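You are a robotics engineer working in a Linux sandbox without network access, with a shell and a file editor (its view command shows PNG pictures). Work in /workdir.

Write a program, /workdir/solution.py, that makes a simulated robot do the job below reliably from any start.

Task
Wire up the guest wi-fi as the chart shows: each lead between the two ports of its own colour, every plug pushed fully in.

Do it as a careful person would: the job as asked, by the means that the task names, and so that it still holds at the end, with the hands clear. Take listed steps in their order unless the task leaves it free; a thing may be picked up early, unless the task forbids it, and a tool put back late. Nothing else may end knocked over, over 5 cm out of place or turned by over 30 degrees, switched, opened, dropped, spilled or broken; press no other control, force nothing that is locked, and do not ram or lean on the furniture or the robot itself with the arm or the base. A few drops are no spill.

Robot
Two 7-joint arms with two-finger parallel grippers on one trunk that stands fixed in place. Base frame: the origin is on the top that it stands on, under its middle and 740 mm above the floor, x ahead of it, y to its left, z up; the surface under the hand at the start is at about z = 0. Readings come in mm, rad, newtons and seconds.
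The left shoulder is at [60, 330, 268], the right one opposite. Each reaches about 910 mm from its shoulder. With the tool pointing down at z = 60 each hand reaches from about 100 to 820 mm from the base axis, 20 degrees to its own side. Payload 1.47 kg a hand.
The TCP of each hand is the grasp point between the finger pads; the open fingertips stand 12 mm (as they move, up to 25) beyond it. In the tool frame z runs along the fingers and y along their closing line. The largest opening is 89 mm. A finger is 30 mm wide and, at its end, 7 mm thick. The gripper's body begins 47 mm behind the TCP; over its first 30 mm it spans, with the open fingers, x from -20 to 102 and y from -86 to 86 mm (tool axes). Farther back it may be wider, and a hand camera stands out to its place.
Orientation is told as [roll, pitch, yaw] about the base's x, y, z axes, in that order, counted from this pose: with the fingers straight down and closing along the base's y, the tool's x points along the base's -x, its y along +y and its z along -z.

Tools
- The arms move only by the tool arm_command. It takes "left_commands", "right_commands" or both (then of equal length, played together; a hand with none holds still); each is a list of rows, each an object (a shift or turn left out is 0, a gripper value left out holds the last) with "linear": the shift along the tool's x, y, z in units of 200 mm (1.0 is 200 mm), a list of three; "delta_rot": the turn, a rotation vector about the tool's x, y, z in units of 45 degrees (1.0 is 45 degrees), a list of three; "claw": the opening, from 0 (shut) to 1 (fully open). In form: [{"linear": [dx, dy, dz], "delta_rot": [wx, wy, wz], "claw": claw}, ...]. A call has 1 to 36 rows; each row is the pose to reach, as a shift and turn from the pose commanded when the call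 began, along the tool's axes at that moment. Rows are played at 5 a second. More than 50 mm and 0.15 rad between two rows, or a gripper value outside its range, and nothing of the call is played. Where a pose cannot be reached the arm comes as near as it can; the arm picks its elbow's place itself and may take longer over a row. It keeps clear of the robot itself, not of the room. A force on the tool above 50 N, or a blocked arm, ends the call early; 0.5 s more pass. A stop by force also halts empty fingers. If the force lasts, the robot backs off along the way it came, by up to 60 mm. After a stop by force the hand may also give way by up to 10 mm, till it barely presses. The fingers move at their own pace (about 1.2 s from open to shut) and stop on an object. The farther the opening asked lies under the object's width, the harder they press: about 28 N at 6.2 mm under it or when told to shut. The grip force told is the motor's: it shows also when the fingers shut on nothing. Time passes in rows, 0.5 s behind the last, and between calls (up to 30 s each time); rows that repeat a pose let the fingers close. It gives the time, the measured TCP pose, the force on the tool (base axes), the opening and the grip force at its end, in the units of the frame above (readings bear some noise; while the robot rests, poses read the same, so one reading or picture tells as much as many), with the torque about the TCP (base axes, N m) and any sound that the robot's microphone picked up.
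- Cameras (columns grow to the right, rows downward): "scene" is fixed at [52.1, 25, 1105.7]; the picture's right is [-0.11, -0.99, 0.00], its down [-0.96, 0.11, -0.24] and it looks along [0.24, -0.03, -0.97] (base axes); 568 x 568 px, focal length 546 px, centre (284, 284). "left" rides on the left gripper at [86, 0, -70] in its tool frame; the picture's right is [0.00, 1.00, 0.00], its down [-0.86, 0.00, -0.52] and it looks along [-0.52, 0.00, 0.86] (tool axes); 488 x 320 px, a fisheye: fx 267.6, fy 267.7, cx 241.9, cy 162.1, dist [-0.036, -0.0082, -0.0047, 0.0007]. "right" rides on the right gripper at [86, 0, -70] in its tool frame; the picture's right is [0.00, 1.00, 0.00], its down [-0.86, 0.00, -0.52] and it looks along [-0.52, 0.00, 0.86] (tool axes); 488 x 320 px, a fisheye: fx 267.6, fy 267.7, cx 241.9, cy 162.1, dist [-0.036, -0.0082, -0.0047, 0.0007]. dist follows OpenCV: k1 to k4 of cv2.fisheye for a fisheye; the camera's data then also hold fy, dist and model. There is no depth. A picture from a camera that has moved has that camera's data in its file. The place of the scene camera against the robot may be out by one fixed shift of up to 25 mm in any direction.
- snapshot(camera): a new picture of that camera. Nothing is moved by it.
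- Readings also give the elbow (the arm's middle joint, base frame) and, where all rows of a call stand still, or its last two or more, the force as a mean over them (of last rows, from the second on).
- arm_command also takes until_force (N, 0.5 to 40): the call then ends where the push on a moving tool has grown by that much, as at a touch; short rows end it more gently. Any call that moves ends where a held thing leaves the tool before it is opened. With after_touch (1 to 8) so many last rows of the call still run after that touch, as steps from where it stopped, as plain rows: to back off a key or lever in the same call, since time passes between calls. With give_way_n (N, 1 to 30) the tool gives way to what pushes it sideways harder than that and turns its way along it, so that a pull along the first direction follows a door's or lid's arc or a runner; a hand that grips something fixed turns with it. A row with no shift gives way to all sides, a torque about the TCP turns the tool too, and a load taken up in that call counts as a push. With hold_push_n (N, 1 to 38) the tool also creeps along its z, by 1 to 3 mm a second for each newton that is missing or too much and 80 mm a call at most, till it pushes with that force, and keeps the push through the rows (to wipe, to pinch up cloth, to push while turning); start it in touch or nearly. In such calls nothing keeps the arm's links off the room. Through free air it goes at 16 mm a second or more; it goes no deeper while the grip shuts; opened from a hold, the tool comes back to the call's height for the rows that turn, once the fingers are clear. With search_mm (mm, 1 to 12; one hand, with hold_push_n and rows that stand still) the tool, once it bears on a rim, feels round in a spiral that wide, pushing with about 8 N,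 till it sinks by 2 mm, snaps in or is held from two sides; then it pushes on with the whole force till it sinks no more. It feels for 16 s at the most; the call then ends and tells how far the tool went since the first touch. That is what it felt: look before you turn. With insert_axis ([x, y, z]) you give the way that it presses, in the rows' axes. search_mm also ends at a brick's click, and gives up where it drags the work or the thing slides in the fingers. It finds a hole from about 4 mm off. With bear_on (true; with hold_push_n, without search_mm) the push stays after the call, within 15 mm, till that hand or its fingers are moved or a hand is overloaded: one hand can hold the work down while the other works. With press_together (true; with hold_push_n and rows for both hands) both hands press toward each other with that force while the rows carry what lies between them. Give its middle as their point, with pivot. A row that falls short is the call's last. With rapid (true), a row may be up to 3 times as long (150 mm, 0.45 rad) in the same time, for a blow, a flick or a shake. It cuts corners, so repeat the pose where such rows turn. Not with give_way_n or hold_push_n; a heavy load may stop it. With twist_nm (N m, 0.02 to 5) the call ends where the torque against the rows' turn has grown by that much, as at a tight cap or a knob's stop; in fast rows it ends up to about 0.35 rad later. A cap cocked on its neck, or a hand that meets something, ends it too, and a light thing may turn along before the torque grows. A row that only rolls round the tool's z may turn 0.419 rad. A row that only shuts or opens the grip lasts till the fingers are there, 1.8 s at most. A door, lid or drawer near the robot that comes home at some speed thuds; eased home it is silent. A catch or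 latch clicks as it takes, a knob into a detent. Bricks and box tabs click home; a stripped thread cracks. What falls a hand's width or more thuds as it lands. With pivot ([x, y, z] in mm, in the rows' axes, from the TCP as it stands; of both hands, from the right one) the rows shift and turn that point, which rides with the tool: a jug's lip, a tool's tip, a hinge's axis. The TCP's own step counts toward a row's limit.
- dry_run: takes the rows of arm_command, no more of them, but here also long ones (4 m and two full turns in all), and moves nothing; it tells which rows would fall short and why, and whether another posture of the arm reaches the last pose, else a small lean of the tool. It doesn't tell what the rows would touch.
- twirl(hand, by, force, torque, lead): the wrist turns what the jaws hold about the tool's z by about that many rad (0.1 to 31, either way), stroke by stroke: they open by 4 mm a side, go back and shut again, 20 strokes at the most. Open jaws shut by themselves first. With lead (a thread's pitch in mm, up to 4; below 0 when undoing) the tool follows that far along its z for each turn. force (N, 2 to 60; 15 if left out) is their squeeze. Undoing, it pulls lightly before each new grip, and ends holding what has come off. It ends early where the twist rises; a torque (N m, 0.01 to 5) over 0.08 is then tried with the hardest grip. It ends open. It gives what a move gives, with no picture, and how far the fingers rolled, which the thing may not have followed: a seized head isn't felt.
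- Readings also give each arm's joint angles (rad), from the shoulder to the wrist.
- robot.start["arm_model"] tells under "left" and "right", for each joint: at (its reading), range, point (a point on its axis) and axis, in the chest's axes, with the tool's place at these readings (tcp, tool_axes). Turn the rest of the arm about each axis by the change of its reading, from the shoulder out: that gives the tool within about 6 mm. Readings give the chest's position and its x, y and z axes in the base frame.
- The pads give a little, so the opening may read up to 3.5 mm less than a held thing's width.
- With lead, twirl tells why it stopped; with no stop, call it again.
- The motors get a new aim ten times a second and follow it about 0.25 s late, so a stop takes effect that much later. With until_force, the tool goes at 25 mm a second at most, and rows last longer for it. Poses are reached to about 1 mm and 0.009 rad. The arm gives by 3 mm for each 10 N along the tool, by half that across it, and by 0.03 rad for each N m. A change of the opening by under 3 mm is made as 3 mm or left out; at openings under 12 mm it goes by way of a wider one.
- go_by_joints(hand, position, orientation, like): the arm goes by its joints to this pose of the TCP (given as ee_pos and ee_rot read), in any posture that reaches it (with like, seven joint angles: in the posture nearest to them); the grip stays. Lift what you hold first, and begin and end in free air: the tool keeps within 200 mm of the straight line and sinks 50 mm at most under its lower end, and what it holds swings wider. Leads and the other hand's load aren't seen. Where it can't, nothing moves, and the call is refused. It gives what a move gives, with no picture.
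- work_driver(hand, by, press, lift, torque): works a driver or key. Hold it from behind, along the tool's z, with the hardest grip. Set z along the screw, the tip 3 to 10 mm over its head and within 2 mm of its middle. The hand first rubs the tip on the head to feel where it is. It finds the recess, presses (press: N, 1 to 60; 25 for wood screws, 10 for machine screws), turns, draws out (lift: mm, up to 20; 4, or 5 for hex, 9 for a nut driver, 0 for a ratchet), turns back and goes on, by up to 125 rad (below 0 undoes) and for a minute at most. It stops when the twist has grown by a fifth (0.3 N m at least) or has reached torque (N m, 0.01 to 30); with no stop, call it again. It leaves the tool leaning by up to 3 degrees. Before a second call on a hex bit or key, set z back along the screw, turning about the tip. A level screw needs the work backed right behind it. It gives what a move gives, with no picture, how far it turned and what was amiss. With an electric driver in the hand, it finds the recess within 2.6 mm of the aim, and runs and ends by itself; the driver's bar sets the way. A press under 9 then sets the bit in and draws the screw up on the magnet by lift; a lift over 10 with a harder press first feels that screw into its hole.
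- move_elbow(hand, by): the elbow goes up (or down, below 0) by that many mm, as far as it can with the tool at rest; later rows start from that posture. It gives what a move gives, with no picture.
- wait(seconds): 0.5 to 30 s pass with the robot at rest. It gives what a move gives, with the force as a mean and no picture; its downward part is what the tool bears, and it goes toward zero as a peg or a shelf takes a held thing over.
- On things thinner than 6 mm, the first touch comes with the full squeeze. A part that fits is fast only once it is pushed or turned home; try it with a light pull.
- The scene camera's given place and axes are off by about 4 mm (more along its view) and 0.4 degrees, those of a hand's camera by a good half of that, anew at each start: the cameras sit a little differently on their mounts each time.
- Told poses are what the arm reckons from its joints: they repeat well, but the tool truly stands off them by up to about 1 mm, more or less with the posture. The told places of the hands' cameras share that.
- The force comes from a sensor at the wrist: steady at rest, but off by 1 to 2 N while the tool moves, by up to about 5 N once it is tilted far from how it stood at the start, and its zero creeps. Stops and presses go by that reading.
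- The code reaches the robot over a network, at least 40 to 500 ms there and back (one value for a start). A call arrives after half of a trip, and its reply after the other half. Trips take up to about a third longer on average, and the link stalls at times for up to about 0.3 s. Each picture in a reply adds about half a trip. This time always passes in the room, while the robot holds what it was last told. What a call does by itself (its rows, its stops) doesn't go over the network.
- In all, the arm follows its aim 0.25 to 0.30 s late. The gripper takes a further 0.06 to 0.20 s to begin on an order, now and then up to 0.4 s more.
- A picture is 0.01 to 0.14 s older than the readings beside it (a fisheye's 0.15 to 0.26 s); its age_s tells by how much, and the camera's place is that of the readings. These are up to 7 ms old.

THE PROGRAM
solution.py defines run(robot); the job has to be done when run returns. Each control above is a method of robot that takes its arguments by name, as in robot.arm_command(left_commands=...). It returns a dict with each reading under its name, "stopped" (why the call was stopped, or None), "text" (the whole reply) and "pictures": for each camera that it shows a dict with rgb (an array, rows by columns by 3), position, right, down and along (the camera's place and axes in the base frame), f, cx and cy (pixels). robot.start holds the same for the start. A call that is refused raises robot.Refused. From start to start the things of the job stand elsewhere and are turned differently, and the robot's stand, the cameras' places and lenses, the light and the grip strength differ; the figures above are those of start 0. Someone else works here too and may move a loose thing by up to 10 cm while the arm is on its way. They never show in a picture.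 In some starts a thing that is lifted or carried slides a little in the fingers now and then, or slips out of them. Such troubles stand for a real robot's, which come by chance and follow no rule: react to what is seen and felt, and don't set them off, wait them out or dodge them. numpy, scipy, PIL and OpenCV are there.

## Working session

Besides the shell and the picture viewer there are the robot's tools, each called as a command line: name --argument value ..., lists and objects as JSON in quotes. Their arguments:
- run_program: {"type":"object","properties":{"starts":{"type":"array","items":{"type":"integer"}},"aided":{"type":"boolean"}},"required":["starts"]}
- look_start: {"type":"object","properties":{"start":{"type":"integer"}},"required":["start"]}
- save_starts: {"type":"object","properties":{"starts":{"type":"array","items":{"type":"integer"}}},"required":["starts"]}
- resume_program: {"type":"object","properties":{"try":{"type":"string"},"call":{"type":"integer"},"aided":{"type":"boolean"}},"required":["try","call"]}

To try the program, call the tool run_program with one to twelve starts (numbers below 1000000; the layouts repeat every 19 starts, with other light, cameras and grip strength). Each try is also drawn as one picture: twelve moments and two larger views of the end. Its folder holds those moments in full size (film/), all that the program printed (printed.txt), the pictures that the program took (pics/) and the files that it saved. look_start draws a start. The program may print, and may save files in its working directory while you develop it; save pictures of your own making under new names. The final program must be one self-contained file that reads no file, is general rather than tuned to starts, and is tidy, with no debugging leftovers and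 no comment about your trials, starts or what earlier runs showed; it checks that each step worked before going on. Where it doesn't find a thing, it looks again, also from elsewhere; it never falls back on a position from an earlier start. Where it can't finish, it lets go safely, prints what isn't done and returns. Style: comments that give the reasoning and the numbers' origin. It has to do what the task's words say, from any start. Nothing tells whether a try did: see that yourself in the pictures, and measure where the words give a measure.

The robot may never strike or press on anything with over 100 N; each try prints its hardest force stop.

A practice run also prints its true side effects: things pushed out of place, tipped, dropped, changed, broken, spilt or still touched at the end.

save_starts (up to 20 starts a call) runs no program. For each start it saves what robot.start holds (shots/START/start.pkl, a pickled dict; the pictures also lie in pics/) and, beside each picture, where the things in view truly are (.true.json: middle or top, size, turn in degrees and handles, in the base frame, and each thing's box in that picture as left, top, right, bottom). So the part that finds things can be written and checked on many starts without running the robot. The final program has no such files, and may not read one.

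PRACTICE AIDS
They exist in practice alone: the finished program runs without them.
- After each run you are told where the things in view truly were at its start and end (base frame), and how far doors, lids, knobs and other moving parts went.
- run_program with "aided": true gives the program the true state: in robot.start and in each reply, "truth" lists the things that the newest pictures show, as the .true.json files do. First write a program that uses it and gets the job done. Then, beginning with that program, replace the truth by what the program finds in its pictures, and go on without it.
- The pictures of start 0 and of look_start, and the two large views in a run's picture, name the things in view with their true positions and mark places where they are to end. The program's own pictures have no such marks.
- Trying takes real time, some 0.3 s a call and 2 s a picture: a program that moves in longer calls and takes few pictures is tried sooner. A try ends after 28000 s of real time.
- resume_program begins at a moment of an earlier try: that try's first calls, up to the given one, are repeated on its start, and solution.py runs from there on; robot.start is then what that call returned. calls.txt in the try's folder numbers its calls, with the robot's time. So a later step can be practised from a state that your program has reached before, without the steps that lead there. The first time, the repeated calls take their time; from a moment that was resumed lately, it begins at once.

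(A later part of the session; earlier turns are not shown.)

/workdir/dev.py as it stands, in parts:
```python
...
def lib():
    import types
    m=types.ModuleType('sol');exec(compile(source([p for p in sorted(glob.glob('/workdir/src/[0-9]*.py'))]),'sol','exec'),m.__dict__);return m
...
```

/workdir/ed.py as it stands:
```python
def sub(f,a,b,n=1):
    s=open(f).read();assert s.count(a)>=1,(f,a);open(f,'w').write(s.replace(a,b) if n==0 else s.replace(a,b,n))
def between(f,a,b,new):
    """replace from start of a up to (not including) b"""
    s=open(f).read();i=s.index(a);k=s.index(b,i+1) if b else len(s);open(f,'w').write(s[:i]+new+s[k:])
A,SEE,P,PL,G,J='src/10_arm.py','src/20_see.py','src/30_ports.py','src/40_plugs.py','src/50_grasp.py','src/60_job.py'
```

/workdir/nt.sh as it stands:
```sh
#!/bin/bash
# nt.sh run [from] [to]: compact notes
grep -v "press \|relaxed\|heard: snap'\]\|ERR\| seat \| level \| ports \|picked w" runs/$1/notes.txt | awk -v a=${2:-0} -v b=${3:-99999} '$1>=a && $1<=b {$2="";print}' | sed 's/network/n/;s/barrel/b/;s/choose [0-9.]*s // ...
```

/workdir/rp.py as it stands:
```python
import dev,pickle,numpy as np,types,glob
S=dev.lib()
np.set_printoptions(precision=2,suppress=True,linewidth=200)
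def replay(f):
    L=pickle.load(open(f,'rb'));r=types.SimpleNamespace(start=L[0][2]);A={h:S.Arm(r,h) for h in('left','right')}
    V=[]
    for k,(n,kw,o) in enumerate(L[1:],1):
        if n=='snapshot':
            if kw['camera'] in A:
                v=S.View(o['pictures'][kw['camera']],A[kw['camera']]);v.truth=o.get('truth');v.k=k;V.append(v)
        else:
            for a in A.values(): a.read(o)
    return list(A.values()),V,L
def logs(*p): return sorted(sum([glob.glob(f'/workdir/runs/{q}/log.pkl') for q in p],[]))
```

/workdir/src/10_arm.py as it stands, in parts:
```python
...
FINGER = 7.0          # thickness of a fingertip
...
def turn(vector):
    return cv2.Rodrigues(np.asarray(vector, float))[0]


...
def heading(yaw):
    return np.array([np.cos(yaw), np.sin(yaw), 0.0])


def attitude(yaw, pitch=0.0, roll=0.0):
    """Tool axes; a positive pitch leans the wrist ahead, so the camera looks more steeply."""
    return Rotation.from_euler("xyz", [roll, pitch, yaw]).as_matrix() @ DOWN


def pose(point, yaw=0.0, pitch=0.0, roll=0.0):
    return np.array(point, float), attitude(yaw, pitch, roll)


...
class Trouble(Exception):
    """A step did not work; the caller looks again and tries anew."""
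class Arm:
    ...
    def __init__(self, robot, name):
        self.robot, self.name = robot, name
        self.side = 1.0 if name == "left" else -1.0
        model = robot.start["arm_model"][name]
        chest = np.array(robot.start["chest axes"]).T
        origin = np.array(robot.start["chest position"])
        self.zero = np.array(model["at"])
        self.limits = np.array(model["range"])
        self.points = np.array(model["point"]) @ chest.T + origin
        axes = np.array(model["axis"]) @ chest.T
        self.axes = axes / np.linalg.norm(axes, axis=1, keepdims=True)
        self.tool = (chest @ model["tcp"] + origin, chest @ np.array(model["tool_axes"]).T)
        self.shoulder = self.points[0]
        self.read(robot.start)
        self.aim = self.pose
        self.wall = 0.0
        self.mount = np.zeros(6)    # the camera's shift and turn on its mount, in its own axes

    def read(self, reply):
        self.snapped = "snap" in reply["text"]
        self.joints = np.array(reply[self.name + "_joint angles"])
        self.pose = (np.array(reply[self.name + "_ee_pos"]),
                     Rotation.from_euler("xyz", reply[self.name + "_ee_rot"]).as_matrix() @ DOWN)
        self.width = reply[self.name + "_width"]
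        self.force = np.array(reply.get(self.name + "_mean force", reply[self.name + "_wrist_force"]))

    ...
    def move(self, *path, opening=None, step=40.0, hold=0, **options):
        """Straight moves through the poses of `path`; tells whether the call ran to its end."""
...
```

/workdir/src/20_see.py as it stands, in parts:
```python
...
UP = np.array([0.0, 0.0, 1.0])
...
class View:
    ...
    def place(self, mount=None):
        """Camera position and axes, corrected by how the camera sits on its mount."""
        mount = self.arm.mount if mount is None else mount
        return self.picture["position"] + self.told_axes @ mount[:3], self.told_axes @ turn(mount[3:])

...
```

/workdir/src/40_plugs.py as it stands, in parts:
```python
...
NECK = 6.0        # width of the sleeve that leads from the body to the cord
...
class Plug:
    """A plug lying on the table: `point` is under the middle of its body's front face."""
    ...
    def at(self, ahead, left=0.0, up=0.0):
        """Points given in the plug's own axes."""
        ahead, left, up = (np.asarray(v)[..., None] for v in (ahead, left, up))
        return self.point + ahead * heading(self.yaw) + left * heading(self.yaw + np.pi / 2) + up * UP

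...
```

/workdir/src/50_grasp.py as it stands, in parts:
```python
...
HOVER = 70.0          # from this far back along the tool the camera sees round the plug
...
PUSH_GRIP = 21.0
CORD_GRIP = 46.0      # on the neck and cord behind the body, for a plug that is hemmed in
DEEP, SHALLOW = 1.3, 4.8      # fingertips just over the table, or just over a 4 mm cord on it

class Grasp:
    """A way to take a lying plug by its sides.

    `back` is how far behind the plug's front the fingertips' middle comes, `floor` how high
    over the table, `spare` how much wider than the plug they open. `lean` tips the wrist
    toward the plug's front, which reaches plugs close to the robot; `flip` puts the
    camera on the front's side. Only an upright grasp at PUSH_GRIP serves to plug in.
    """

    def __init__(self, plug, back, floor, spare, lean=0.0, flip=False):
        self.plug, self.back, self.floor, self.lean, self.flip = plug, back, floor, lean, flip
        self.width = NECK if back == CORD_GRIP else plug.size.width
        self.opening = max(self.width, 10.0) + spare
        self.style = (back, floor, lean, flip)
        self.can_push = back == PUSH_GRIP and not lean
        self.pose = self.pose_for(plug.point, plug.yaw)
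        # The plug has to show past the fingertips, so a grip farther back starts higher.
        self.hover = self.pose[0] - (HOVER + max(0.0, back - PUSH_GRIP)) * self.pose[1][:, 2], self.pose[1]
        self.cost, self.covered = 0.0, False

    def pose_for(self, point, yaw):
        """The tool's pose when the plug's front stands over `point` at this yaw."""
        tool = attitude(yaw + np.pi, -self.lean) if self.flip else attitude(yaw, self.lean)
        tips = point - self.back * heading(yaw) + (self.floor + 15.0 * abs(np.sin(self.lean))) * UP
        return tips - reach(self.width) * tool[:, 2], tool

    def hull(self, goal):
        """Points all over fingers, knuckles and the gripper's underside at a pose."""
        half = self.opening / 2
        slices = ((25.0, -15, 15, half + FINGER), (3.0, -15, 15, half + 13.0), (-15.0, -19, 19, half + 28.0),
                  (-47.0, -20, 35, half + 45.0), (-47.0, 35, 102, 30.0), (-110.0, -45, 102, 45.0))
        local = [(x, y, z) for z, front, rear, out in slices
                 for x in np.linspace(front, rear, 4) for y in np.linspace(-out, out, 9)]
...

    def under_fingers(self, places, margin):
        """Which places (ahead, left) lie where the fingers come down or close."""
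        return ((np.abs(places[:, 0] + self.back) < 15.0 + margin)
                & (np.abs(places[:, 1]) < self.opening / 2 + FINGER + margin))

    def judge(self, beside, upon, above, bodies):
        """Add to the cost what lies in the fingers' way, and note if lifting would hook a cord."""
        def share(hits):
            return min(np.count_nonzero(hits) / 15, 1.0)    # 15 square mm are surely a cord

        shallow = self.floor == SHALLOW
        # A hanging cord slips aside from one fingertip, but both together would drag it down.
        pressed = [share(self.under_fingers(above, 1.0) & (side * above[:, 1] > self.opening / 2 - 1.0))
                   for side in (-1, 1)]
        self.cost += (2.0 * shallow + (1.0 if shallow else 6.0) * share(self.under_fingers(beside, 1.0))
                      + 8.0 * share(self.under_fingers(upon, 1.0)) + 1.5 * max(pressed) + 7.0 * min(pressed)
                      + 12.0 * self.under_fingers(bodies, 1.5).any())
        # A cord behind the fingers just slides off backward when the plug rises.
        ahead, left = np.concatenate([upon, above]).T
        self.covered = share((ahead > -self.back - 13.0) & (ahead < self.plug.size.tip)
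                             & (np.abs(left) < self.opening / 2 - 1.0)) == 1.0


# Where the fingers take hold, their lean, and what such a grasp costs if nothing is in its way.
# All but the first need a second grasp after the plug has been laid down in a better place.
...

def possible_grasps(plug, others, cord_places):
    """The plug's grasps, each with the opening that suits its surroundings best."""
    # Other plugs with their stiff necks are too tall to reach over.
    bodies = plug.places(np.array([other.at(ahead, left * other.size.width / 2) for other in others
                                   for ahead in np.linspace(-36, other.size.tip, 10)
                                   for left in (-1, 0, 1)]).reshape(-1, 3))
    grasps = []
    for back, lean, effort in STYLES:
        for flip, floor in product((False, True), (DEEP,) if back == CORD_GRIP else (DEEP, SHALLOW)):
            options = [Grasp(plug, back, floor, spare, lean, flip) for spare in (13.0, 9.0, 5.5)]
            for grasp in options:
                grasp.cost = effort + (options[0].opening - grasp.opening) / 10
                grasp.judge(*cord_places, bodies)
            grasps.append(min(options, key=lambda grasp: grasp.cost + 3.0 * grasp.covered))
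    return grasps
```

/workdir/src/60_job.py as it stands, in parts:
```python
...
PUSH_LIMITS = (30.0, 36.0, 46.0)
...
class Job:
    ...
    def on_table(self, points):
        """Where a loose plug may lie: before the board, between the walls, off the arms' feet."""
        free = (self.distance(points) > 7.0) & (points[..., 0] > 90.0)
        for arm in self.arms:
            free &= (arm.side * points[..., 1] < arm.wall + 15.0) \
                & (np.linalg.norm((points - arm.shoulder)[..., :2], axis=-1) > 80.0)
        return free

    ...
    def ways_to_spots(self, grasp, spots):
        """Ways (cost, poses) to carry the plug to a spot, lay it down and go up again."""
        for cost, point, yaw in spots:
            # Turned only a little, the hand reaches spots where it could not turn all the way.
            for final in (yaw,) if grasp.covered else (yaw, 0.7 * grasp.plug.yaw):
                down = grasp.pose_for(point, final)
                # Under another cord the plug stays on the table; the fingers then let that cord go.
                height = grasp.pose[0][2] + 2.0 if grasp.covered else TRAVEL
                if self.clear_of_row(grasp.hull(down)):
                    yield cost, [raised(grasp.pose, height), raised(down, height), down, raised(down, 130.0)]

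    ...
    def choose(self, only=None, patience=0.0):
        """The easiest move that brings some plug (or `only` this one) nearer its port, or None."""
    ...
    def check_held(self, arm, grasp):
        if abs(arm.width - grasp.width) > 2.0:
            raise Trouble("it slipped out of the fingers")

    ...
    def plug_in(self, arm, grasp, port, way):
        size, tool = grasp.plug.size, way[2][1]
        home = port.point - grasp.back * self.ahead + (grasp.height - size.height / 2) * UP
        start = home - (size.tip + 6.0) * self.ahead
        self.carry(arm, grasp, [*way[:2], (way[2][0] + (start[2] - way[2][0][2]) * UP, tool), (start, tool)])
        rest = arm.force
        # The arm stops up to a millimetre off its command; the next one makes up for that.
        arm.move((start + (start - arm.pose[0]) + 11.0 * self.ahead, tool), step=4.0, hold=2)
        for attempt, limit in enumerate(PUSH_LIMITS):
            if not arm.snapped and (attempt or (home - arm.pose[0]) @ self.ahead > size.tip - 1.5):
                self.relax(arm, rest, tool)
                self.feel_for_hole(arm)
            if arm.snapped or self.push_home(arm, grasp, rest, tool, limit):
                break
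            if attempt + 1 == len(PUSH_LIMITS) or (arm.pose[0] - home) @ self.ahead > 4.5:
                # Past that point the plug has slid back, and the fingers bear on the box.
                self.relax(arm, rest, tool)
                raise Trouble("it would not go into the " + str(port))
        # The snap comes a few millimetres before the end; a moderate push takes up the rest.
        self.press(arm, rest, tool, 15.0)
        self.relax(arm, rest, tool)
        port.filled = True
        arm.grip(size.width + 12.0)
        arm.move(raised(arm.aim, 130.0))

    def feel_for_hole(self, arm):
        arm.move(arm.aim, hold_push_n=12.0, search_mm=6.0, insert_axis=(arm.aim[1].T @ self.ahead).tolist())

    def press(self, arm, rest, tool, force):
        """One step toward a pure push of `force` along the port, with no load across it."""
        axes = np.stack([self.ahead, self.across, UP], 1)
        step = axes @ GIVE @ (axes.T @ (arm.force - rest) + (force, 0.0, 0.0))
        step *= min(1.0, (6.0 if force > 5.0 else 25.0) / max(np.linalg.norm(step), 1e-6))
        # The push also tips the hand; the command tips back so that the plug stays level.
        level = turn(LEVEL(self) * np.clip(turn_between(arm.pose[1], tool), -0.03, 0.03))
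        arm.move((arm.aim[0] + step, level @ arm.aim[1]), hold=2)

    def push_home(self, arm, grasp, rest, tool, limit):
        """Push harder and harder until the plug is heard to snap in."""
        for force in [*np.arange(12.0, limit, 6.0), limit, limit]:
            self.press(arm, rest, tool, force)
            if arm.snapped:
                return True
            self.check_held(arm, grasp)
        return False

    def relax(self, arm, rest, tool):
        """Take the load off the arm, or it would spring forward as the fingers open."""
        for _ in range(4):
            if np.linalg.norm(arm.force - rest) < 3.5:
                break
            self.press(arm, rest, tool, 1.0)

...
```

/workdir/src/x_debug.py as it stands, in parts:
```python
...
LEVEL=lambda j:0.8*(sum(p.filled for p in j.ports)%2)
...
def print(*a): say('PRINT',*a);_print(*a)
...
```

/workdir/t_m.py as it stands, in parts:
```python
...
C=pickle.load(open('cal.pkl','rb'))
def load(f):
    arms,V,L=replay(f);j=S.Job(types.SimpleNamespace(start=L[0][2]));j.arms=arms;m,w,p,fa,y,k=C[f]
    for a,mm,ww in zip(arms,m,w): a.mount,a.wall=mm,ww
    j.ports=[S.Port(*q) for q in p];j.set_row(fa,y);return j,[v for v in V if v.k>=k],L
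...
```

```bash
cd /workdir; cat > t_lv.py <<'E'
import glob,re,sys
for f in sorted(sum([glob.glob(f'runs/{a}/notes.txt') for a in sys.argv[1:]],[])):
    N=open(f).read().split('\n');out=[];lev=None;last=None;fe=''
    for l in N:
        m=re.search(r' level (\S+)',l)
        if m: lev=m[1];fe=''
        if 'FEEL' in l: fe+='?'
        m=re.search(r'press (\S+) \[ *(\S+) .*F \[ *(\S+) ',l)
        if m: last=(float(m[2].rstrip(']')),-float(m[3]))
        if 'heard: snap' in l and last: print(lev,'%s%.0f@%.0f'%(fe,last[1],last[0]))
        if 'would not' in l: print(lev,'FAIL')
E
python3 t_lv.py '011_*' | sort -s -k1,1 | awk '{a[$1]=a[$1]" "$2} END{for(k in a)print k":"a[k]}'
for r in 011_start1 011_start8 011_start4; do echo == $r; n=$(grep -n "would not" runs/$r/notes.txt | head -1 | cut -d: -f1); s=$(head -$n runs/$r/notes.txt | grep -n "choose" | tail -1 | cut -d: -f1); sed -n "${s},${n}p" runs/$r/notes.txt | cut -d' ' -f1,3- | sed 's/  */ /g' | cut -c1-170; done
```

```text
0.8: 11@-6 ?30@-6 10@-5 15@-2 13@-4 12@-3 12@-0 10@-5 8@-3 14@-2 14@-3 10@-4 10@-5 14@-5 11@-3 10@-4 13@-1 10@-5 14@-0 15@-4 12@-3 20@-3 15@-4 9@-4 16@-3 20@-4 10@-3 8@-4
0.0: 11@-6 8@0 ?33@0 FAIL 22@-1 16@-4 14@-4 18@-1 14@-0 11@-2 23@-1 10@-4 14@-4 12@-3 14@-1 ??30@3 ??36@5 16@-2 13@-4 14@-2 11@-4 31@-2 FAIL 16@-4 18@-3 FAIL 12@-4 16@-3 9@-4 ??35@2 10@-4 15@-2 14@-5 8@-3 17@-4
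== 011_start1
140 choose 0.2s right yellow network [287. 20.] yaw -23 sc 0.96 (21.0, 1.3, 0.0, False) open 28.0 gc 0.0 cost 1.7 plan 0.0 IN -0 fresh
141 ERR right network False along 1.6 side 0.1 yaw -1.0 z 7.0 tilt 90 [15.0, 13.0, 39.0]
143 picked w 15.1 dz -0.4
143 level 0.0
145 press 12.0 [-9.3 0.4 0.2] F [-0.7 -0.1 -0.4] rot [ 4. -0. -3.] w 15.1
146 press 18.0 [-7.2 0.6 0.5] F [-5.9 0.2 -1. ] rot [-3. 6. 2.] w 15.1
147 press 24.0 [-3.9 0.1 0.7] F [-9. 0.2 -3. ] rot [-7. 12. 4.] w 15.1
148 press 30.0 [-3. 0.2 1. ] F [-16.2 -0.3 -2.4] rot [-11. 21. 7.] w 14.8
149 press 30.0 [-1.8 0.4 0.9] F [-22.9 -1.9 -3.1] rot [-14. 30. 9.] w 15.1
150 press 1.0 [-1.7 0.4 1. ] F [-28.1 -2.7 -1.3] rot [-16. 33. 11.] w 15.1
151 press 1.0 [-2.1 0.5 0.4] F [-7.3 1.2 -2. ] rot [-5. 9. 4.] w 15.1
152 relaxed [-2.3 0.3 0.1] F [-2.4 1.3 -1.5] rot [-2. 0. -0.] w 15.1
152 FEEL [-2.3 0.3 0.1] F [-2.4 1.3 -1.5] rot [-2. 0. -0.] w 15.1
153 # ['the right tool went since the first touch: [0.8, 0.4, 0.9]', 'stopped in row 1 (right hand): it sank and bears again, or is held from two sides; the commanded pos
153 press 12.0 [-1.6 1. 1.1] F [-8. 0.2 0.1] rot [-5. 35. -9.] w 15.1
154 press 18.0 [-1.5 1. 1.1] F [-4.4 -0.8 -0.1] rot [-5. 38. -7.] w 15.1
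155 press 24.0 [-1.3 1. 1.3] F [-12.1 -0.9 -0.5] rot [-9. 47. -3.] w 15.1
156 press 30.0 [-1.1 1. 1.5] F [-19.7 -1.7 0. ] rot [-12. 58. -2.] w 15.1
157 press 36.0 [-0.6 0.7 1.7] F [-27.4 -2. 0. ] rot [-16. 68. 4.] w 15.1
158 press 36.0 [-0.1 0.7 1.7] F [-31.9 -1.5 -1.2] rot [-21. 77. 8.] w 15.1
159 press 1.0 [0.4 0.6 1.8] F [-33.2 -0.7 -2.5] rot [-21. 80. 10.] w 15.1
160 # ['heard: snap']
160 press 1.0 [1.7 0.6 0.8] F [-6.8 3.6 -3.6] rot [-7. 47. 2.] w 14.8
161 press 1.0 [1.6 0.7 0.5] F [-2.1 1.7 -2.4] rot [-7. 40. -3.] w 14.8
162 relaxed [1.5 0.7 0.4] F [ 1.2 0.8 -1.2] rot [-5. 35. -7.] w 14.8
162 FEEL [1.5 0.7 0.4] F [ 1.2 0.8 -1.2] rot [-5. 35. -7.] w 14.8
163 # ['the right tool went since the first touch: [1.5, 0.1, 0.8]', 'stopped in row 1 (right hand): it sank and bears again, or is held from two sides; the commanded pos
163 press 12.0 [3. 0.9 1.3] F [-8.2 0.6 -0.8] rot [-9. 85. -9.] w 14.8
164 press 18.0 [3. 0.9 1.4] F [-2.2 -1.4 -0.3] rot [-9. 87. -9.] w 14.8
165 press 24.0 [3.2 0.8 1.5] F [-11.6 -1.8 0. ] rot [-12. 93. -5.] w 14.8
166 press 30.0 [3.7 1. 1.6] F [-19.2 -2.8 0.3] rot [-19. 105. -0.] w 15.1
167 press 36.0 [4.3 0.8 1.4] F [-24.4 -0. -3.1] rot [-19. 115. 7.] w 15.1
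168 press 42.0 [5.1 0.8 1.3] F [-31.2 -1.8 -1.4] rot [-22. 127. 7.] w 15.1
169 press 46.0 [5.6 0.8 1.3] F [-38.3 -2.7 -1.8] rot [-24. 136. 7.] w 15.1
170 press 46.0 [5.6 0.8 1.3] F [-42.4 -1.4 -1.8] rot [-24. 134. 7.] w 15.1
171 press 1.0 [5.6 0.8 1.3] F [-43.6 0.5 -2.5] rot [-24. 136. 7.] w 15.1
172 press 1.0 [5.2 0.8 0.5] F [-13.7 1.9 -0.9] rot [-14. 107. 3.] w 15.1
173 press 1.0 [5. 0.7 0.2] F [-2.9 2. 0. ] rot [-8. 94. 0.] w 15.1
174 relaxed [4.9 0.7 0.2] F [-0.8 2.2 -0.4] rot [-7. 91. -2.] w 15.1
174 PRINT yellow plug: it would not go into the yellow network port at y = -0
== 011_start8
81 choose 0.2s left blue network [344. -35.] yaw -12 sc 1.00 (21.0, 1.3, 0.0, False) open 28.0 gc 0.0 cost 0.3 plan 0.0 IN -35 fresh
82 ERR left network False along 0.2 side -0.9 yaw -0.0 z 7.0 tilt 90 [15.0, 13.0, 39.0]
84 picked w 14.7 dz -0.0
84 level 0.0
86 press 12.0 [-9.6 -0.3 0.3] F [-1.6 0.9 0.7] rot [-0. -2. 1.] w 14.7
87 press 18.0 [-7.6 -0.1 0.7] F [-6. 0.8 -1.2] rot [ 4. 7. -1.] w 14.7
88 press 24.0 [-4.6 -0.1 1. ] F [-8.3 0.1 -3. ] rot [ 5. 14. -3.] w 14.7
89 press 30.0 [-3.8 -0. 1. ] F [-16.3 2.4 -2.2] rot [ 8. 23. -4.] w 14.7
90 press 30.0 [-2.9 -0.1 1.5] F [-22.6 1.9 -3.5] rot [ 11. 31. -10.] w 14.7
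91 press 1.0 [-2.7 -0.2 1.6] F [-28. 3.9 -1. ] rot [ 14. 35. -12.] w 15.2
92 press 1.0 [-3.1 -0.1 1. ] F [-7.2 -2.3 -2.7] rot [ 0. 10. -8.] w 14.7
93 relaxed [-3.3 -0. 0.6] F [-2.6 -0.8 -0.5] rot [-2. 0. -1.] w 14.7
93 FEEL [-3.3 -0. 0.6] F [-2.6 -0.8 -0.5] rot [-2. 0. -1.] w 14.7
94 # ['the left tool went since the first touch: [1.1, 1.1, 1.1]', 'stopped in row 1 (left hand): it sank and bears again, or is held from two sides; the commanded pose i
94 press 12.0 [-2.1 1. 1.7] F [-7.9 -0.4 0.6] rot [ -3. 40. -30.] w 14.7
95 press 18.0 [-2.1 1.1 1.7] F [-3.5 0.7 -0.3] rot [ -3. 42. -32.] w 14.7
96 press 24.0 [-1.9 1.1 1.9] F [-10.8 2.3 -0.1] rot [ -1. 50. -36.] w 14.7
97 press 30.0 [-1.6 1.1 2.2] F [-18.6 1.5 -2.2] rot [ 2. 62. -39.] w 14.7
98 press 36.0 [-1.4 0.9 2.2] F [-26.9 3.7 -0.2] rot [ 9. 70. -43.] w 15.2
99 press 36.0 [-1. 0.9 2.3] F [-31.8 2.5 -1.5] rot [ 11. 80. -47.] w 15.2
100 press 1.0 [-0.9 0.9 2.3] F [-33.2 1.2 -1.4] rot [ 11. 82. -49.] w 15.2
101 press 1.0 [-1.2 1.1 1.3] F [-11.1 -1.5 -1.6] rot [ -1. 53. -41.] w 14.7
102 press 1.0 [-1.5 1. 1. ] F [-2.6 -1.2 -0.5] rot [ -6. 42. -36.] w 14.7
103 relaxed [-1.5 1. 1. ] F [-0.6 -1.9 -0.9] rot [ -6. 40. -34.] w 14.7
103 FEEL [-1.5 1. 1. ] F [-0.6 -1.9 -0.9] rot [ -6. 40. -34.] w 14.7
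104 # ['the left tool went since the first touch: [0.6, -0.1, 0.6]', 'stopped in row 1 (left hand): it sank and bears again, or is held from two sides; the commanded pose
104 press 12.0 [-0.9 1. 1.7] F [-7.8 -0.9 1.2] rot [ 1. 66. -39.] w 14.7
105 press 18.0 [-0.9 1. 1.7] F [-3.2 0.3 -0.7] rot [ 1. 66. -41.] w 14.7
106 press 24.0 [-0.7 1.2 2.2] F [-11.9 2.4 -1.1] rot [ 4. 79. -44.] w 14.7
107 press 30.0 [-0.5 1.2 2.3] F [-18.6 1.9 -1.3] rot [ 7. 87. -49.] w 15.2
108 press 36.0 [0.1 0.9 2.2] F [-26.4 4.1 0.2] rot [ 13. 98. -52.] w 15.2
109 press 42.0 [0.5 0.9 2.2] F [-32.1 2.4 -2.7] rot [ 17. 110. -56.] w 15.2
110 press 46.0 [1.7 1. 1.9] F [-35.4 1.6 -3.3] rot [ 16. 117. -61.] w 15.2
111 press 46.0 [6. 0.8 2.1] F [-34.4 1.3 -4.8] rot [ 13. 112. -52.] w 15.2
112 press 1.0 [6.1 0.8 2.1] F [-42.1 2.2 -3.3] rot [ 13. 113. -52.] w 15.2
113 press 1.0 [5.7 0.9 1.6] F [-12.6 -3. -2. ] rot [ 7. 87. -51.] w 15.2
114 press 1.0 [5.3 0.8 1.3] F [-3.2 -3.1 -0.3] rot [ 2. 72. -45.] w 14.7
115 relaxed [5.2 0.8 1.2] F [-1.8 -1.5 0.1] rot [ -0. 68. -43.] w 14.7
115 PRINT blue plug: it would not go into the blue network port at y = -35
== 011_start4
272 choose 0.1s left yellow network [307. 217.] yaw 31 sc 0.96 (21.0, 1.3, 0.0, True) open 28.0 gc 0.0 cost 0.3 plan 0.0 IN 200 fresh
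273 ERR left network True along 1.0 side 1.8 yaw -0.8 z 7.0 tilt 90 [15.0, 13.0, 39.0]
275 picked w 14.8 dz -0.4
275 level 0.0
277 press 12.0 [-9.6 0.3 0.8] F [-2.5 -0.8 1.5] rot [-2. 2. -6.] w 14.8
278 press 18.0 [-6.4 0.6 1.3] F [-5.4 -0.5 -0.8] rot [-2. 12. -5.] w 14.8
279 press 24.0 [-4.5 0.8 1.5] F [-10.6 -1.1 -1.3] rot [ 0. 21. -8.] w 14.8
280 press 30.0 [-3.4 0.8 2. ] F [-17.3 -0.2 -1.3] rot [ 2. 33. -8.] w 14.8
281 press 30.0 [-2.5 0.7 2. ] F [-26. -0.9 -0.5] rot [ 2. 43. -10.] w 14.8
282 press 1.0 [-2.4 0.7 2.1] F [-30.9 -0.3 2.6] rot [ 4. 49. -12.] w 14.8
283 # ['heard: snap']
283 press 1.0 [0.3 0.6 1.3] F [ 0.7 1.3 -9.9] rot [-2. 12. -3.] w 14.8
284 press 1.0 [0.1 0.5 1. ] F [ 1.2 2.7 -6.6] rot [-2. 2. 1.] w 14.8
285 relaxed [0. 0.6 0.9] F [ 0.5 1. -2.8] rot [-2. -2. -1.] w 14.8
285 FEEL [0. 0.6 0.9] F [ 0.5 1. -2.8] rot [-2. -2. -1.] w 14.8
286 # ['the left tool went since the first touch: [1.1, 0.1, 0.5]']
286 press 12.0 [1.5 0.7 1.3] F [-8.2 -0.8 -0.2] rot [ 3. 37. -21.] w 15.1
287 press 18.0 [1.5 0.7 1.3] F [-9.2 3. 0.9] rot [ 3. 38. -21.] w 15.1
288 press 24.0 [1.7 0.7 1.5] F [-17.6 -0.3 -0.7] rot [ 4. 47. -22.] w 15.1
289 press 30.0 [1.9 0.7 1.6] F [-22.6 0.4 -0.1] rot [ 8. 56. -22.] w 15.1
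290 press 36.0 [2.1 0.7 1.6] F [-28.4 -0.6 1.4] rot [ 8. 65. -24.] w 15.1
291 press 36.0 [2.5 0.7 1.6] F [-32.6 -2.2 -1.6] rot [ 8. 77. -26.] w 15.1
292 press 1.0 [3.1 0.7 1.6] F [-35.5 0.3 -0.2] rot [ 10. 82. -26.] w 15.1
293 press 1.0 [2.4 0.6 0.6] F [-8.2 0.2 -3.2] rot [ 2. 45. -20.] w 15.1
294 relaxed [2.2 0.5 0.3] F [-1.3 1.8 -2.7] rot [ 2. 35. -19.] w 15.1
294 FEEL [2.2 0.5 0.3] F [-1.3 1.8 -2.7] rot [ 2. 35. -19.] w 15.1
295 # ['the left tool went since the first touch: [0.0, 1.0, 0.2]', 'stopped in row 1 (left hand): it sank and bears again, or is held from two sides; the commanded pose 
295 press 12.0 [2.4 1.5 0.7] F [-7.9 0.7 0.5] rot [-23. 39. -33.] w 15.1
296 press 18.0 [2.5 1.6 0.8] F [-4. -2. -0.6] rot [-22. 44. -35.] w 15.1
297 press 24.0 [2.8 1.6 1.1] F [-12.5 -0.6 0.6] rot [-18. 56. -37.] w 15.1
298 press 30.0 [2.9 1.6 1.4] F [-22.7 -1.2 0.6] rot [-18. 68. -37.] w 15.1
299 press 36.0 [3.1 1.5 1.5] F [-27.7 -0.3 1.6] rot [-18. 75. -37.] w 15.1
300 press 42.0 [3.7 1.5 1.4] F [-33.9 -1.3 -1. ] rot [-15. 91. -38.] w 15.1
301 press 46.0 [4.3 1.3 1.3] F [-36.6 -3. -0.1] rot [-16. 98. -40.] w 15.1
302 press 46.0 [4.8 1.3 1.3] F [-37.2 -4.3 0. ] rot [-14. 108. -40.] w 15.1
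303 press 1.0 [5.2 1.3 1.3] F [-39.7 -3.1 3.8] rot [-12. 113. -38.] w 15.1
304 press 1.0 [4.8 1.1 1. ] F [-21.6 2.6 -6.3] rot [-15. 89. -32.] w 15.1
305 press 1.0 [4.2 1.3 0.3] F [-3.5 1.7 -5. ] rot [-20. 56. -30.] w 15.1
306 relaxed [4. 1.3 0.1] F [-1.2 2. -2.4] rot [-18. 49. -30.] w 15.1
306 PRINT yellow plug: it would not go into the yellow network port at y = 200
```

```bash
cd /workdir; W=170 ./nt.sh 011_start17 | grep -v fresh | head -70; echo; W=170 ./nt.sh 011_start3 270 330 | head -30; cat t_v.py
```

```text
49 search [('g',362,194,0.95),('g',327,79,0.94),('y',274,-60,0.87),('b',370,9,0.9),('b',310,-116,0.84),('r',379,-354,0.94),('r',357,-194,0.92),('w',255,-483,0.89),('w',37
49 R red b [379 -354] yaw 4 sc 0.94 (21,1.3,0,F) o25 gc 0.0 cost 2.4 plan 0.0 IN -395
80 search [('g',362,194,0.97),('g',327,79,0.93),('y',274,-61,0.89),('y',214,47,0.85),('b',369,10,0.85),('b',310,-117,0.86),('r',357,-195,0.86),('w',257,-484,0.86),('w',37
80 R red b [357 -195] yaw 9 sc 0.86 (21,1.3,0,F) o25 gc 0.0 cost 2.4 plan 2.3 IN -145
98 R blue n [370 9] yaw -23 sc 0.95 (21,1.3,0,F) o28 gc 0.0 cost 2.5 plan 0.0 IN -75
115 R blue n [311 -118] yaw -25 sc 0.98 (21,1.3,0,F) o28 gc 0.0 cost 1.7 plan 0.0 IN -235
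133 R white usb-a [255 -484] yaw 35 sc 0.99 (21,1.3,0,T) o30 gc 0.0 cost 3.7 plan 2.5 IN -475
151 L green n [361 194] yaw -13 sc 0.91 (21,1.3,-0.25,T) o28 gc 4.6 cost 9.4 plan 7.1 MOVE[316 219]
162 L green n [327 79] yaw -18 sc 0.93 (21,1.3,0,F) o28 gc 0.0 cost 3.4 plan 2.5 IN 180
180 L yellow n [216 44] yaw 28 sc 0.98 (21,1.3,0,F) o28 gc 0.0 cost 3.4 plan 0.0 IN 100
199 R yellow n [289 -144] yaw -49 sc 0.87 (3,1.3,0,F) o28 gc 6.5 cost 8.8 plan 0.0 MOVE[319 -4]
204 # [" 2 (R hand): touch
207 # [" 10 (R hand): touch
207 PRINT yellow plug: it was held back on its way
209 # [" 1 (R hand): touch
213 # [' 4 (R hand): the force on the tool passed its limit at 62 N (the readings are from after the stop); the commanded pose is now the measured one']
220 search [('g',365,230,0.98),('y',328,-41,0.99),('w',180,-367,0.95)]
220 R yellow n [328 -41] yaw -31 sc 0.99 (21,1.3,0,F) o20 gc 1.4 cost 3.0 plan 0.0 IN 0
238 L green n [364 231] yaw -18 sc 0.94 (21,1.3,0,F) o28 gc 0.0 cost 8.4 plan 7.3 MOVE[302 315]
255 L green n [327 293] yaw 20 sc 0.99 (30,1.3,0,T) o28 gc 5.0 cost 9.7 plan 0.0 MOVE[292 255]
262 # [" 2 (L hand): touch
266 L green n [329 267] yaw 14 sc 0.99 (21,1.3,0,F) o28 gc 0.0 cost 11.1 plan 5.6 MOVE[302 298]
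278 L green n [325 307] yaw 26 sc 0.99 (21,1.3,0,F) o28 gc 0.0 cost 11.1 plan 0.0 MOVE[303 263]
289 L green n [323 271] yaw 18 sc 0.99 (21,1.3,0,T) o28 gc 0.0 cost 2.0 plan 1.3 IN 280
308 choose: none 1.3s
311 search [('w',179,-369,0.95)]
311 choose: none 1.4s
321 search [('w',424,-85,0.48)]
321 choose: none 0.0s
334 search [('w',397,-7,0.4)]
334 R white usb-c [397 -7] yaw -5 sc 0.40 (46,1.3,0,F) o23 gc 6.5 cost 36.7 plan 0.0 SLIDE[316 -35]
336 PRINT white plug: it was not to be seen where it had been
353 search [('w',420,86,0.41)]
353 choose: none 0.0s
355 search [('w',182,-368,0.97)]
355 choose: none 1.4s
364 search [('w',395,-5,0.46)]
364 R white usb-c [395 -5] yaw 1 sc 0.46 (46,1.3,-0.25,T) o23 gc 7.0 cost 40.4 plan 0.0 SLIDE[298 -56]
366 PRINT white plug: it was not to be seen where it had been
379 search []
379 choose: none 0.0s
392 search [('w',409,92,0.42)]
392 choose: none 0.0s
394 search [('w',182,-369,0.95)]
394 choose: none 1.4s
403 search [('w',423,-89,0.5)]
403 choose: none 0.0s
416 search []
416 choose: none 0.0s
416 PRINT Stopped early: no loose plug is L within reach.
416 PRINT Not done: the white usb-c port at y = -295 has no plug in it.

271 FEEL [-0.9 -0.2 1.2] F [-2 2.2 -0.8] rot [-1 63 24] w 14.7
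272 # ['the R tool went since the first touch: [0.5,-0.1,0.6]',' 1 (right hand): it sank and bears again,or is held from two sides; the commanded pose is now the measured
287 choose: none 1.4s
305 search []
305 choose: none 0.0s
307 search [('g',234,281,0.98)]
307 choose: none 1.4s
311 search [('g',233,282,0.93)]
311 choose: none 1.4s
313 search [('g',234,280,0.97)]
313 L green n [234 280] yaw 64 sc 0.97 (13,4.8,0.45,T) o28 gc 6.8 cost 10.9 plan 6.2 MOVE[301 268]
316 PRINT green plug: it was not to be seen where it had been
316 L green n [234 280] yaw 64 sc 0.97 (13,4.8,0.45,T) o28 gc 6.8 cost 16.5 plan 8.6 MOVE[301 268]
318 PRINT green plug: it was not to be seen where it had been
318 L green n [234 280] yaw 64 sc 0.97 (13,4.8,0.45,T) o28 gc 6.8 cost 21.5 plan 8.6 MOVE[301 268]
320 PRINT green plug: it was not to be seen where it had been
320 L green n [234 280] yaw 64 sc 0.97 (13,4.8,0.45,T) o28 gc 6.8 cost 26.5 plan 8.6 MOVE[301 268]
322 PRINT green plug: it was not to be seen where it had been
322 L green n [234 280] yaw 64 sc 0.97 (13,4.8,0.45,T) o28 gc 6.8 cost 31.5 plan 8.6 MOVE[301 268]
324 PRINT green plug: it was not to be seen where it had been
324 L green n [234 280] yaw 64 sc 0.97 (13,4.8,0.45,T) o28 gc 6.8 cost 36.5 plan 8.6 MOVE[301 268]
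326 PRINT green plug: it was not to be seen where it had been
326 L green n [234 280] yaw 64 sc 0.97 (13,4.8,0.45,T) o28 gc 6.8 cost 41.5 plan 8.6 MOVE[301 268]
328 PRINT green plug: it was not to be seen where it had been
328 L green n [234 280] yaw 64 sc 0.97 (13,4.8,0.45,T) o28 gc 6.8 cost 46.5 plan 8.6 MOVE[301 268]
330 PRINT green plug: it was not to be seen where it had been
330 L green n [234 280] yaw 64 sc 0.97 (13,4.8,0.45,T) o28 gc 6.8 cost 51.5 plan 8.6 MOVE[301 268]
from t_m import *
import time,sys
S.LEVEL=lambda j:0
for f in C:
    j,V,L=load(f);N=open(f[:-7]+'notes.txt').read();k=int(re.search(r'(\d+) \d+ search',N)[1])
    for v in V:
        if v.k<=k: j.views.append(v);j.note(v)
    for a in j.arms: a.read([o for n,kw,o in L[:k+1] if n!='snapshot'][-1]);a.aim=a.pose
    out=[];t0=time.time()
    for it in range(18):
        m=j.choose()
        if not m: break
        p=m.grasp.plug;j.plugs.remove(p)
        if m.plugs_in: m.port.filled=True;out.append('%s%d(%.0f)'%(p.colour[0],m.port.point[1],m.cost))
        else:
            g=m.grasp;d=m.path[-2];best=min(((np.linalg.norm(g.pose_for(pt,y)[0]-d[0]),pt,y) for c,pt,y0 in j.free_spots.__func__(j,p,m.port,g.covered) for y in (y0,.7*p.yaw)),key=lambda e:e[0])
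            q=S.Plug(p.colour,p.kind,best[1],best[2],.9,p.view);j.plugs.append(q);j.shifted[p.colour]+=1;q.fake=1
            out.append('[%s%s>%s %.0f%s]'%(p.colour[0],p.point[:2].astype(int).tolist(),q.point[:2].astype(int).tolist(),m.cost,' S'*int(g.covered)))
        if it==0:
            j.surroundings=lambda p:[np.zeros((0,2))]*3
    print(f.split('/')[-2][9:],'%.0fs'%(time.time()-t0),' '.join(out),'LEFT',len(j.plugs),len(j.unmatched_ports()))
```

```bash
cd /workdir; cp -r src src_011; cat t_m.py | head -40; cat t_i.py | head -30; cat dev.py
```

```text
from t_i import *
import os,cv2
if not os.path.exists('cal.pkl'):
    C={}
    for f in logs('010_*'):
        if os.path.exists(f[:-7]+'notes.txt'):
            j,V,L=calibrated(f);C[f]=([a.mount for a in j.arms],[a.wall for a in j.arms],[(p.colour,p.kind,p.point) for p in j.ports],j.face,j.yaw,V[0].k)
    pickle.dump(C,open('cal.pkl','wb'))
C=pickle.load(open('cal.pkl','rb'))
def load(f):
    arms,V,L=replay(f);j=S.Job(types.SimpleNamespace(start=L[0][2]));j.arms=arms;m,w,p,fa,y,k=C[f]
    for a,mm,ww in zip(arms,m,w): a.mount,a.wall=mm,ww
    j.ports=[S.Port(*q) for q in p];j.set_row(fa,y);return j,[v for v in V if v.k>=k],L
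def fill(j,v,L):
    T={}
    for n,k,o in L[:v.k+1]:
        for t in o.get('truth') or []:
            if t['name'].endswith('plug'):
                for p in j.ports:
                    if t['name'].startswith(p.colour) and np.linalg.norm(t['centre']-p.point)<12: T[p]=1
    for p in j.ports: p.filled=p in T
if __name__=='__main__':
  miss=[];false=[];N=0
  for f in C:
    j,V,L=load(f)
    for v in V[:55]:
        fill(j,v,L)
        kinds={c:{p.kind for p in j.ports if p.colour==c and not p.filled} for c in S.COLOURS};kinds={c:k for c,k in kinds.items() if k}
        found=[q for q in S.find_plugs(v,j.on_table,kinds) if not j.is_plugged(q)];good=[]
        crop=lambda P:cv2.getRectSubPix(v.picture['rgb'],(80,80),tuple(map(float,v.project(P.middle+5*S.UP))))
        for t in v.truth:
            if not t['name'].endswith('plug') or (t['centre'][0]>400 and t['centre'][2]>45): continue
            kind=KD.get(round(t['size'][0]))
            yaw=np.radians(t['yaw']+90);p=np.array([*t['centre'][:2],0])+S.heading(yaw)*OFF[kind]
            P=S.Plug(t['name'].split()[0],kind,p,yaw,1,v)
            hit=[q for q in found if q.colour==P.colour and np.linalg.norm(q.middle-P.middle)<8 and abs(S.wrap(q.yaw-yaw))<.3];good+=hit
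            if not P.shown_in(v): continue
            sc=max([q.score for q in hit]+[0]);N+=1
            if sc<.62: miss.append((f.split('/')[-2][9:],v.k,P.colour[0],float(sc),crop(P)))
        false+=[(f.split('/')[-2][9:],v.k,'F'+q.colour[0],float(q.score),crop(q)) for q in found if q not in good and q.score>.55]
from rp import *
import re,sys
OFF={'network':5.5,'barrel':7,'usb-a':7,'usb-c':7.5};KD={15:'network',12:'barrel',17:'usb-a',13:'usb-c'}
def calibrated(f):
    arms,V,L=replay(f);k=int(open(f[:-7]+'notes.txt').read().split('ports [')[0].split('\n')[-1].split()[0])
    j=S.Job(types.SimpleNamespace(start=L[0][2]));j.arms=arms
    j.views=[v for v in V if v.k<=k]
    j.set_row(*S.find_row(j.views[:2]));j.list_ports();S.measure_ports(j.ports,j.views,arms);j.set_row(*S.face_line([p.point for p in j.ports]))
    return j,[v for v in V if v.k>k],L
if __name__=='__main__':
  D=[calibrated(f) for f in logs(*sys.argv[1:])]
  for ch in (0,1,2,3):
    S.CHAMFER=ch;R={True:[],False:[]}
    for j,V,L in D:
        for v in V:
            if v.tool[0][2]>110: continue
            for t in v.truth:
                if t['name'].endswith('plug') and t['centre'][2]<10 and np.linalg.norm(t['centre'][:2]-v.tool[0][:2])<30:
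                    kind=KD[round(t['size'][0])];yaw=np.radians(t['yaw']+90);p=np.array([*t['centre'][:2],0])+S.heading(yaw)*OFF[kind]
                    e=S.fit_plug(v,t['name'].split()[0],kind,p-12*S.heading(yaw));d=e.point-p
                    R[bool(v.tool[1][0,0]*np.cos(yaw)+v.tool[1][1,0]*np.sin(yaw)>0)].append((d@S.heading(yaw),d@S.heading(yaw+np.pi/2),e.score))
    print(ch,[(k,len(r),np.mean(r,0),np.std(r,0)) for k,r in R.items()])
  S.CHAMFER=2
  for j,V,L in D:
    for port in j.ports:
        out=[]
        for v in V:
            size=S.SIZES[port.kind]
            if not v.sees_table(port.point-np.array([[0.],[45]])*j.ahead).all(): continue
            inn=any(t['name']==port.colour+' plug' and np.linalg.norm(t['centre']-port.point)<12 for t in v.truth)
"""build solution.py: python3 dev.py main_part [debug]"""
import sys,glob
def source(parts): return ''.join(open(p).read() for p in parts)
LIB=['src/00_head.py','src/10_arm.py','src/20_see.py','src/30_ports.py']
def lib():
    import types
    m=types.ModuleType('sol');exec(compile(source([p for p in sorted(glob.glob('/workdir/src/[0-9]*.py'))]),'sol','exec'),m.__dict__);return m
if __name__=='__main__':
    open('solution.py','w').write(source(sorted(glob.glob('src/[0-9]*.py'))+sys.argv[1:]))
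```

```bash
cd /workdir; cat > e1.py <<'E'
from ed import *
# --- sticky snap, levelling
sub(A,'''        self.snapped = "snap" in reply["text"]\n''','''        self.snapped |= "snap" in reply["text"]\n''')
sub(A,'''        self.read(robot.start)
        self.aim = self.pose
''','''        self.snapped = False        # whether a plug was heard to snap in since this was cleared
        self.read(robot.start)
        self.aim = self.pose
''')
sub(J,'turn(LEVEL(self) * np.clip','turn(0.8 * np.clip')
between(J,'        rest = arm.force\n','        # The snap comes a few','''        rest, arm.snapped = arm.force, False
        # The arm stops up to a millimetre off its command; the next one makes up for that.
        arm.move((start + (start - arm.pose[0]) + 11.0 * self.ahead, tool), step=4.0, hold=2)
        for attempt, limit in enumerate(PUSH_LIMITS):
            # A tip that has not entered bears on the rim; a hard push adds a millimetre of creep.
            if not arm.snapped and (home - arm.pose[0]) @ self.ahead > size.tip - 1.5 - attempt:
                self.relax(arm, rest, tool)
                self.feel_for_hole(arm)
            self.push_home(arm, grasp, rest, tool, limit)
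            if not arm.snapped:
                # A wedged plug often goes home just as the load comes off.
                self.relax(arm, rest, tool)
            # More than 4.5 mm past home, the plug has slid back and the fingers bear on the box.
            if arm.snapped or (arm.pose[0] - home) @ self.ahead > 4.5:
                break
        if not arm.snapped:
            raise Trouble("it would not go into the " + str(port))
''')
between(J,'        for force in [*np.arange(12.0','    def relax','''        for force in [*np.arange(12.0, limit, 6.0), limit, limit]:
            if not arm.snapped:
                self.press(arm, rest, tool, force)
                self.check_held(arm, grasp)

''')
# --- skewed grasps
between(G,'class Grasp:','    def pose_for','''class Grasp:
    """A way to take a lying plug by its sides.

    `back` is how far behind the plug's front the fingertips' middle comes, `floor` how high
    over the table, `spare` how much wider than the plug they open. `lean` tips the wrist
    toward the plug's front, which reaches plugs close to the robot. With `skew` the hand
    is turned against the plug, which the closing fingers then turn into line. `flip` puts
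    the camera on the front's side. Only an upright grasp at PUSH_GRIP serves to plug in.
    """

    def __init__(self, plug, back, floor, spare, lean, skew, flip):
        self.plug, self.back, self.floor, self.lean, self.skew, self.flip = plug, back, floor, lean, skew, flip
        self.yaw = plug.yaw + skew
        self.width = NECK if back == CORD_GRIP else plug.size.width
        self.opening = max(self.width, 10.0) + spare + 36.0 * abs(np.tan(skew))
        self.style = (back, floor, lean, skew, flip)
        self.can_push = back == PUSH_GRIP and not lean
        self.pose = place, tool = self.pose_for(plug.at(-back) + back * heading(self.yaw), self.yaw)
        # The plug has to show past the fingertips, so a grip farther back starts higher. Where
        # the lean makes the camera's view flatter, it is steep enough only from straight above.
        away = UP if tool[2, 0] < -0.01 else -tool[:, 2]
        self.hover = place + (HOVER + max(0.0, back - PUSH_GRIP) + 60.0 * max(0.0, -tool[2, 0])) * away, tool
        self.cost, self.covered = 0.0, False

''')
between(G,'    def under_fingers','    def judge','''    def from_grip(self, places):
        """Places (ahead, left) in the plug's axes, as seen from the grip in the hand's."""
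        return (places + (self.back, 0.0)) @ turn((0.0, 0.0, self.skew))[:2, :2]

    def under_fingers(self, places, margin):
        return (np.abs(places) < (15.0 + margin, self.opening / 2 + FINGER + margin)).all(1)

''')
sub(G,'''    def judge(self, beside, upon, above, bodies):''','''    def judge(self, *obstacles):''')
sub(G,'''        shallow = self.floor == SHALLOW
''','''        beside, upon, above, bodies = map(self.from_grip, obstacles)
        shallow = self.floor == SHALLOW
''')
sub(G,'''share((ahead > -self.back - 13.0) & (ahead < self.plug.size.tip)''','''share((ahead > -13.0) & (ahead < self.back + self.plug.size.tip)''')
between(G,'# Where the fingers take hold','def possible_grasps','''# Where the fingers take hold, their lean and skew, and what such a grasp costs if nothing is in its
# way. All but the first need a second grasp after the plug has been laid down in a better place.
STYLES = [(back, lean, 0.0, effort) for back, lean, effort in (
    (PUSH_GRIP, 0.0, 0.0), (PUSH_GRIP, 0.25, 4.2), (PUSH_GRIP, -0.15, 4.4), (PUSH_GRIP, -0.25, 4.6),
    (PUSH_GRIP, -0.35, 5.0), (8.0, -0.35, 5.2), (13.0, 0.45, 4.8), (5.0, 0.58, 5.3), (8.0, 0.7, 5.6),
    (30.0, 0.0, 5.0), (3.0, 0.0, 5.0), (-4.0, 0.0, 6.0),
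    (CORD_GRIP, 0.0, 6.5), (CORD_GRIP, -0.12, 6.8), (CORD_GRIP, -0.25, 7.0))]
STYLES += [(12.0, lean, skew, 7.0 + abs(lean) + 3.0 * abs(skew))
           for lean in (0.0, 0.3, 0.5, 0.7, -0.35, -0.6) for skew in (-0.8, -0.45, 0.45, 0.8)]
STYLES += [(18.0, -0.6, 0.0, 7.0)]


''')
sub(G,'''    for back, lean, effort in STYLES:
        for flip, floor in product((False, True), (DEEP,) if back == CORD_GRIP else (DEEP, SHALLOW)):
            options = [Grasp(plug, back, floor, spare, lean, flip) for spare in (13.0, 9.0, 5.5)]''','''    for back, lean, skew, effort in STYLES:
        for flip, floor in product((False, True), (DEEP,) if back == CORD_GRIP or skew else (DEEP, SHALLOW)):
            options = [Grasp(plug, back, floor, spare, lean, skew, flip) for spare in (13.0, 9.0, 5.5)]''')
sub(J,'(yaw,) if grasp.covered else (yaw, 0.7 * grasp.plug.yaw)','(grasp.yaw,) if grasp.covered else (self.yaw, 0.7 * grasp.yaw)')
E
python3 e1.py
cat > t_z.py <<'E'
# dead-zone map: one loose plug, which move is chosen
from t_m import *
import sys,time
f=[f for f in C if 'start'+sys.argv[1]+'/' in f][0];j,V,L=load(f);side=int(sys.argv[2]);colour=sys.argv[3]
print([(p.colour[0],int(p.point[1])) for p in j.ports],[round(a.wall) for a in j.arms])
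j.views=[V[0]];j.surroundings=lambda p:[np.zeros((0,2))]*3
for a in j.arms: a.read([o for n,kw,o in L[:V[0].k+1] if n!='snapshot'][-1]);a.aim=a.pose
for p in j.ports: p.filled=True
port=[p for p in j.ports if p.colour==colour][0];port.filled=False
j.hangs_over=lambda a,b:False
yaws=[-120,-90,-60,-30,0,30,60,90,120,180]
for x in eval(sys.argv[4]):
    row=[]
    for y in eval(sys.argv[5]):
        s=''
        for yaw in yaws:
            p=S.Plug(colour,port.kind,np.array([x,side*y,0.])+12*S.heading(np.radians(yaw)),np.radians(yaw),.9,V[0]);j.plugs=[p]
            if not j.on_table(p.middle): s+=' ';continue
            m=j.choose();s+='.' if not m else 'I' if m.plugs_in else 'k' if m.grasp.skew else 'm'
        row.append(s)
    print(x,' | '.join(row),flush=True)
E
python3 - <<'E'
import dev,numpy as np
S=dev.lib()
print(S.attitude(0,0.3)[2,0],S.attitude(0,-0.3)[2,0])
E
python3 -c "
from t_m import *
for f in C: print(f,[round(w) for w in C[f][1]])"
```

```text
0.29552020666133955 -0.29552020666133955
/workdir/runs/010_start1/log.pkl [498, 691]
/workdir/runs/010_start11/log.pkl [695, 497]
/workdir/runs/010_start12/log.pkl [597, 592]
/workdir/runs/010_start13/log.pkl [496, 693]
/workdir/runs/010_start17/log.pkl [496, 688]
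/workdir/runs/010_start2/log.pkl [696, 492]
/workdir/runs/010_start3/log.pkl [494, 696]
/workdir/runs/010_start5/log.pkl [599, 596]
/workdir/runs/010_start7/log.pkl [547, 636]
/workdir/runs/010_start8/log.pkl [692, 494]
/workdir/runs/010_start9/log.pkl [590, 588]
```

```bash
cd /workdir; export OMP_NUM_THREADS=1 OPENBLAS_NUM_THREADS=1; (timeout 550 python3 t_z.py 3 1 green '[130,170,210,250]' '[200,270,340,410]' > z1.txt 2>&1 &  timeout 550 python3 t_z.py 17 -1 white '[130,170,210,250]' '[240,310,380,450,520]' > z2.txt 2>&1; wait); cat z1.txt z2.txt
```

```text
[('g', 179), ('g', 279), ('y', 99), ('y', 0), ('b', -234), ('b', -74), ('r', -145), ('r', -394), ('w', -475), ('w', -294)] [494, 696]
130 k.m..kkmmk | .......kkk |            | ..........
170 kmmmkmkmmm | .......kmk | .......kkk | ........kk
210 mmmmmmkmmm | kmmmmmkmmm | kkkkkkkkmm | ..k....kmk
250 IIIIIIIIII | mmmmmmmmmm | mkmmmmmkmm | .kmkk.kkmk
[('g', 179), ('g', 279), ('y', 99), ('y', 0), ('b', -235), ('b', -75), ('r', -145), ('r', -395), ('w', -475), ('w', -295)] [496, 688]
130 mmkk..mmm. |            | ......kkmk | mmmkmmmmmk | mmmmmmmmmm
170 mmmkkkmmmm | mk....kmkk | kkm...mkmk | mmmmmmmmmm | mmmmmIIIII
210 mmmmmmmmmm | mmmkkmmmmm | mmmmmmmmmm | mmmmmmmmmm | IIIIIIIIII
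250 Immmmmmmmm | mmmmmmmmmm | mmmmmmmmmm | IIIIIIIIII | IIIIIIIIII
```

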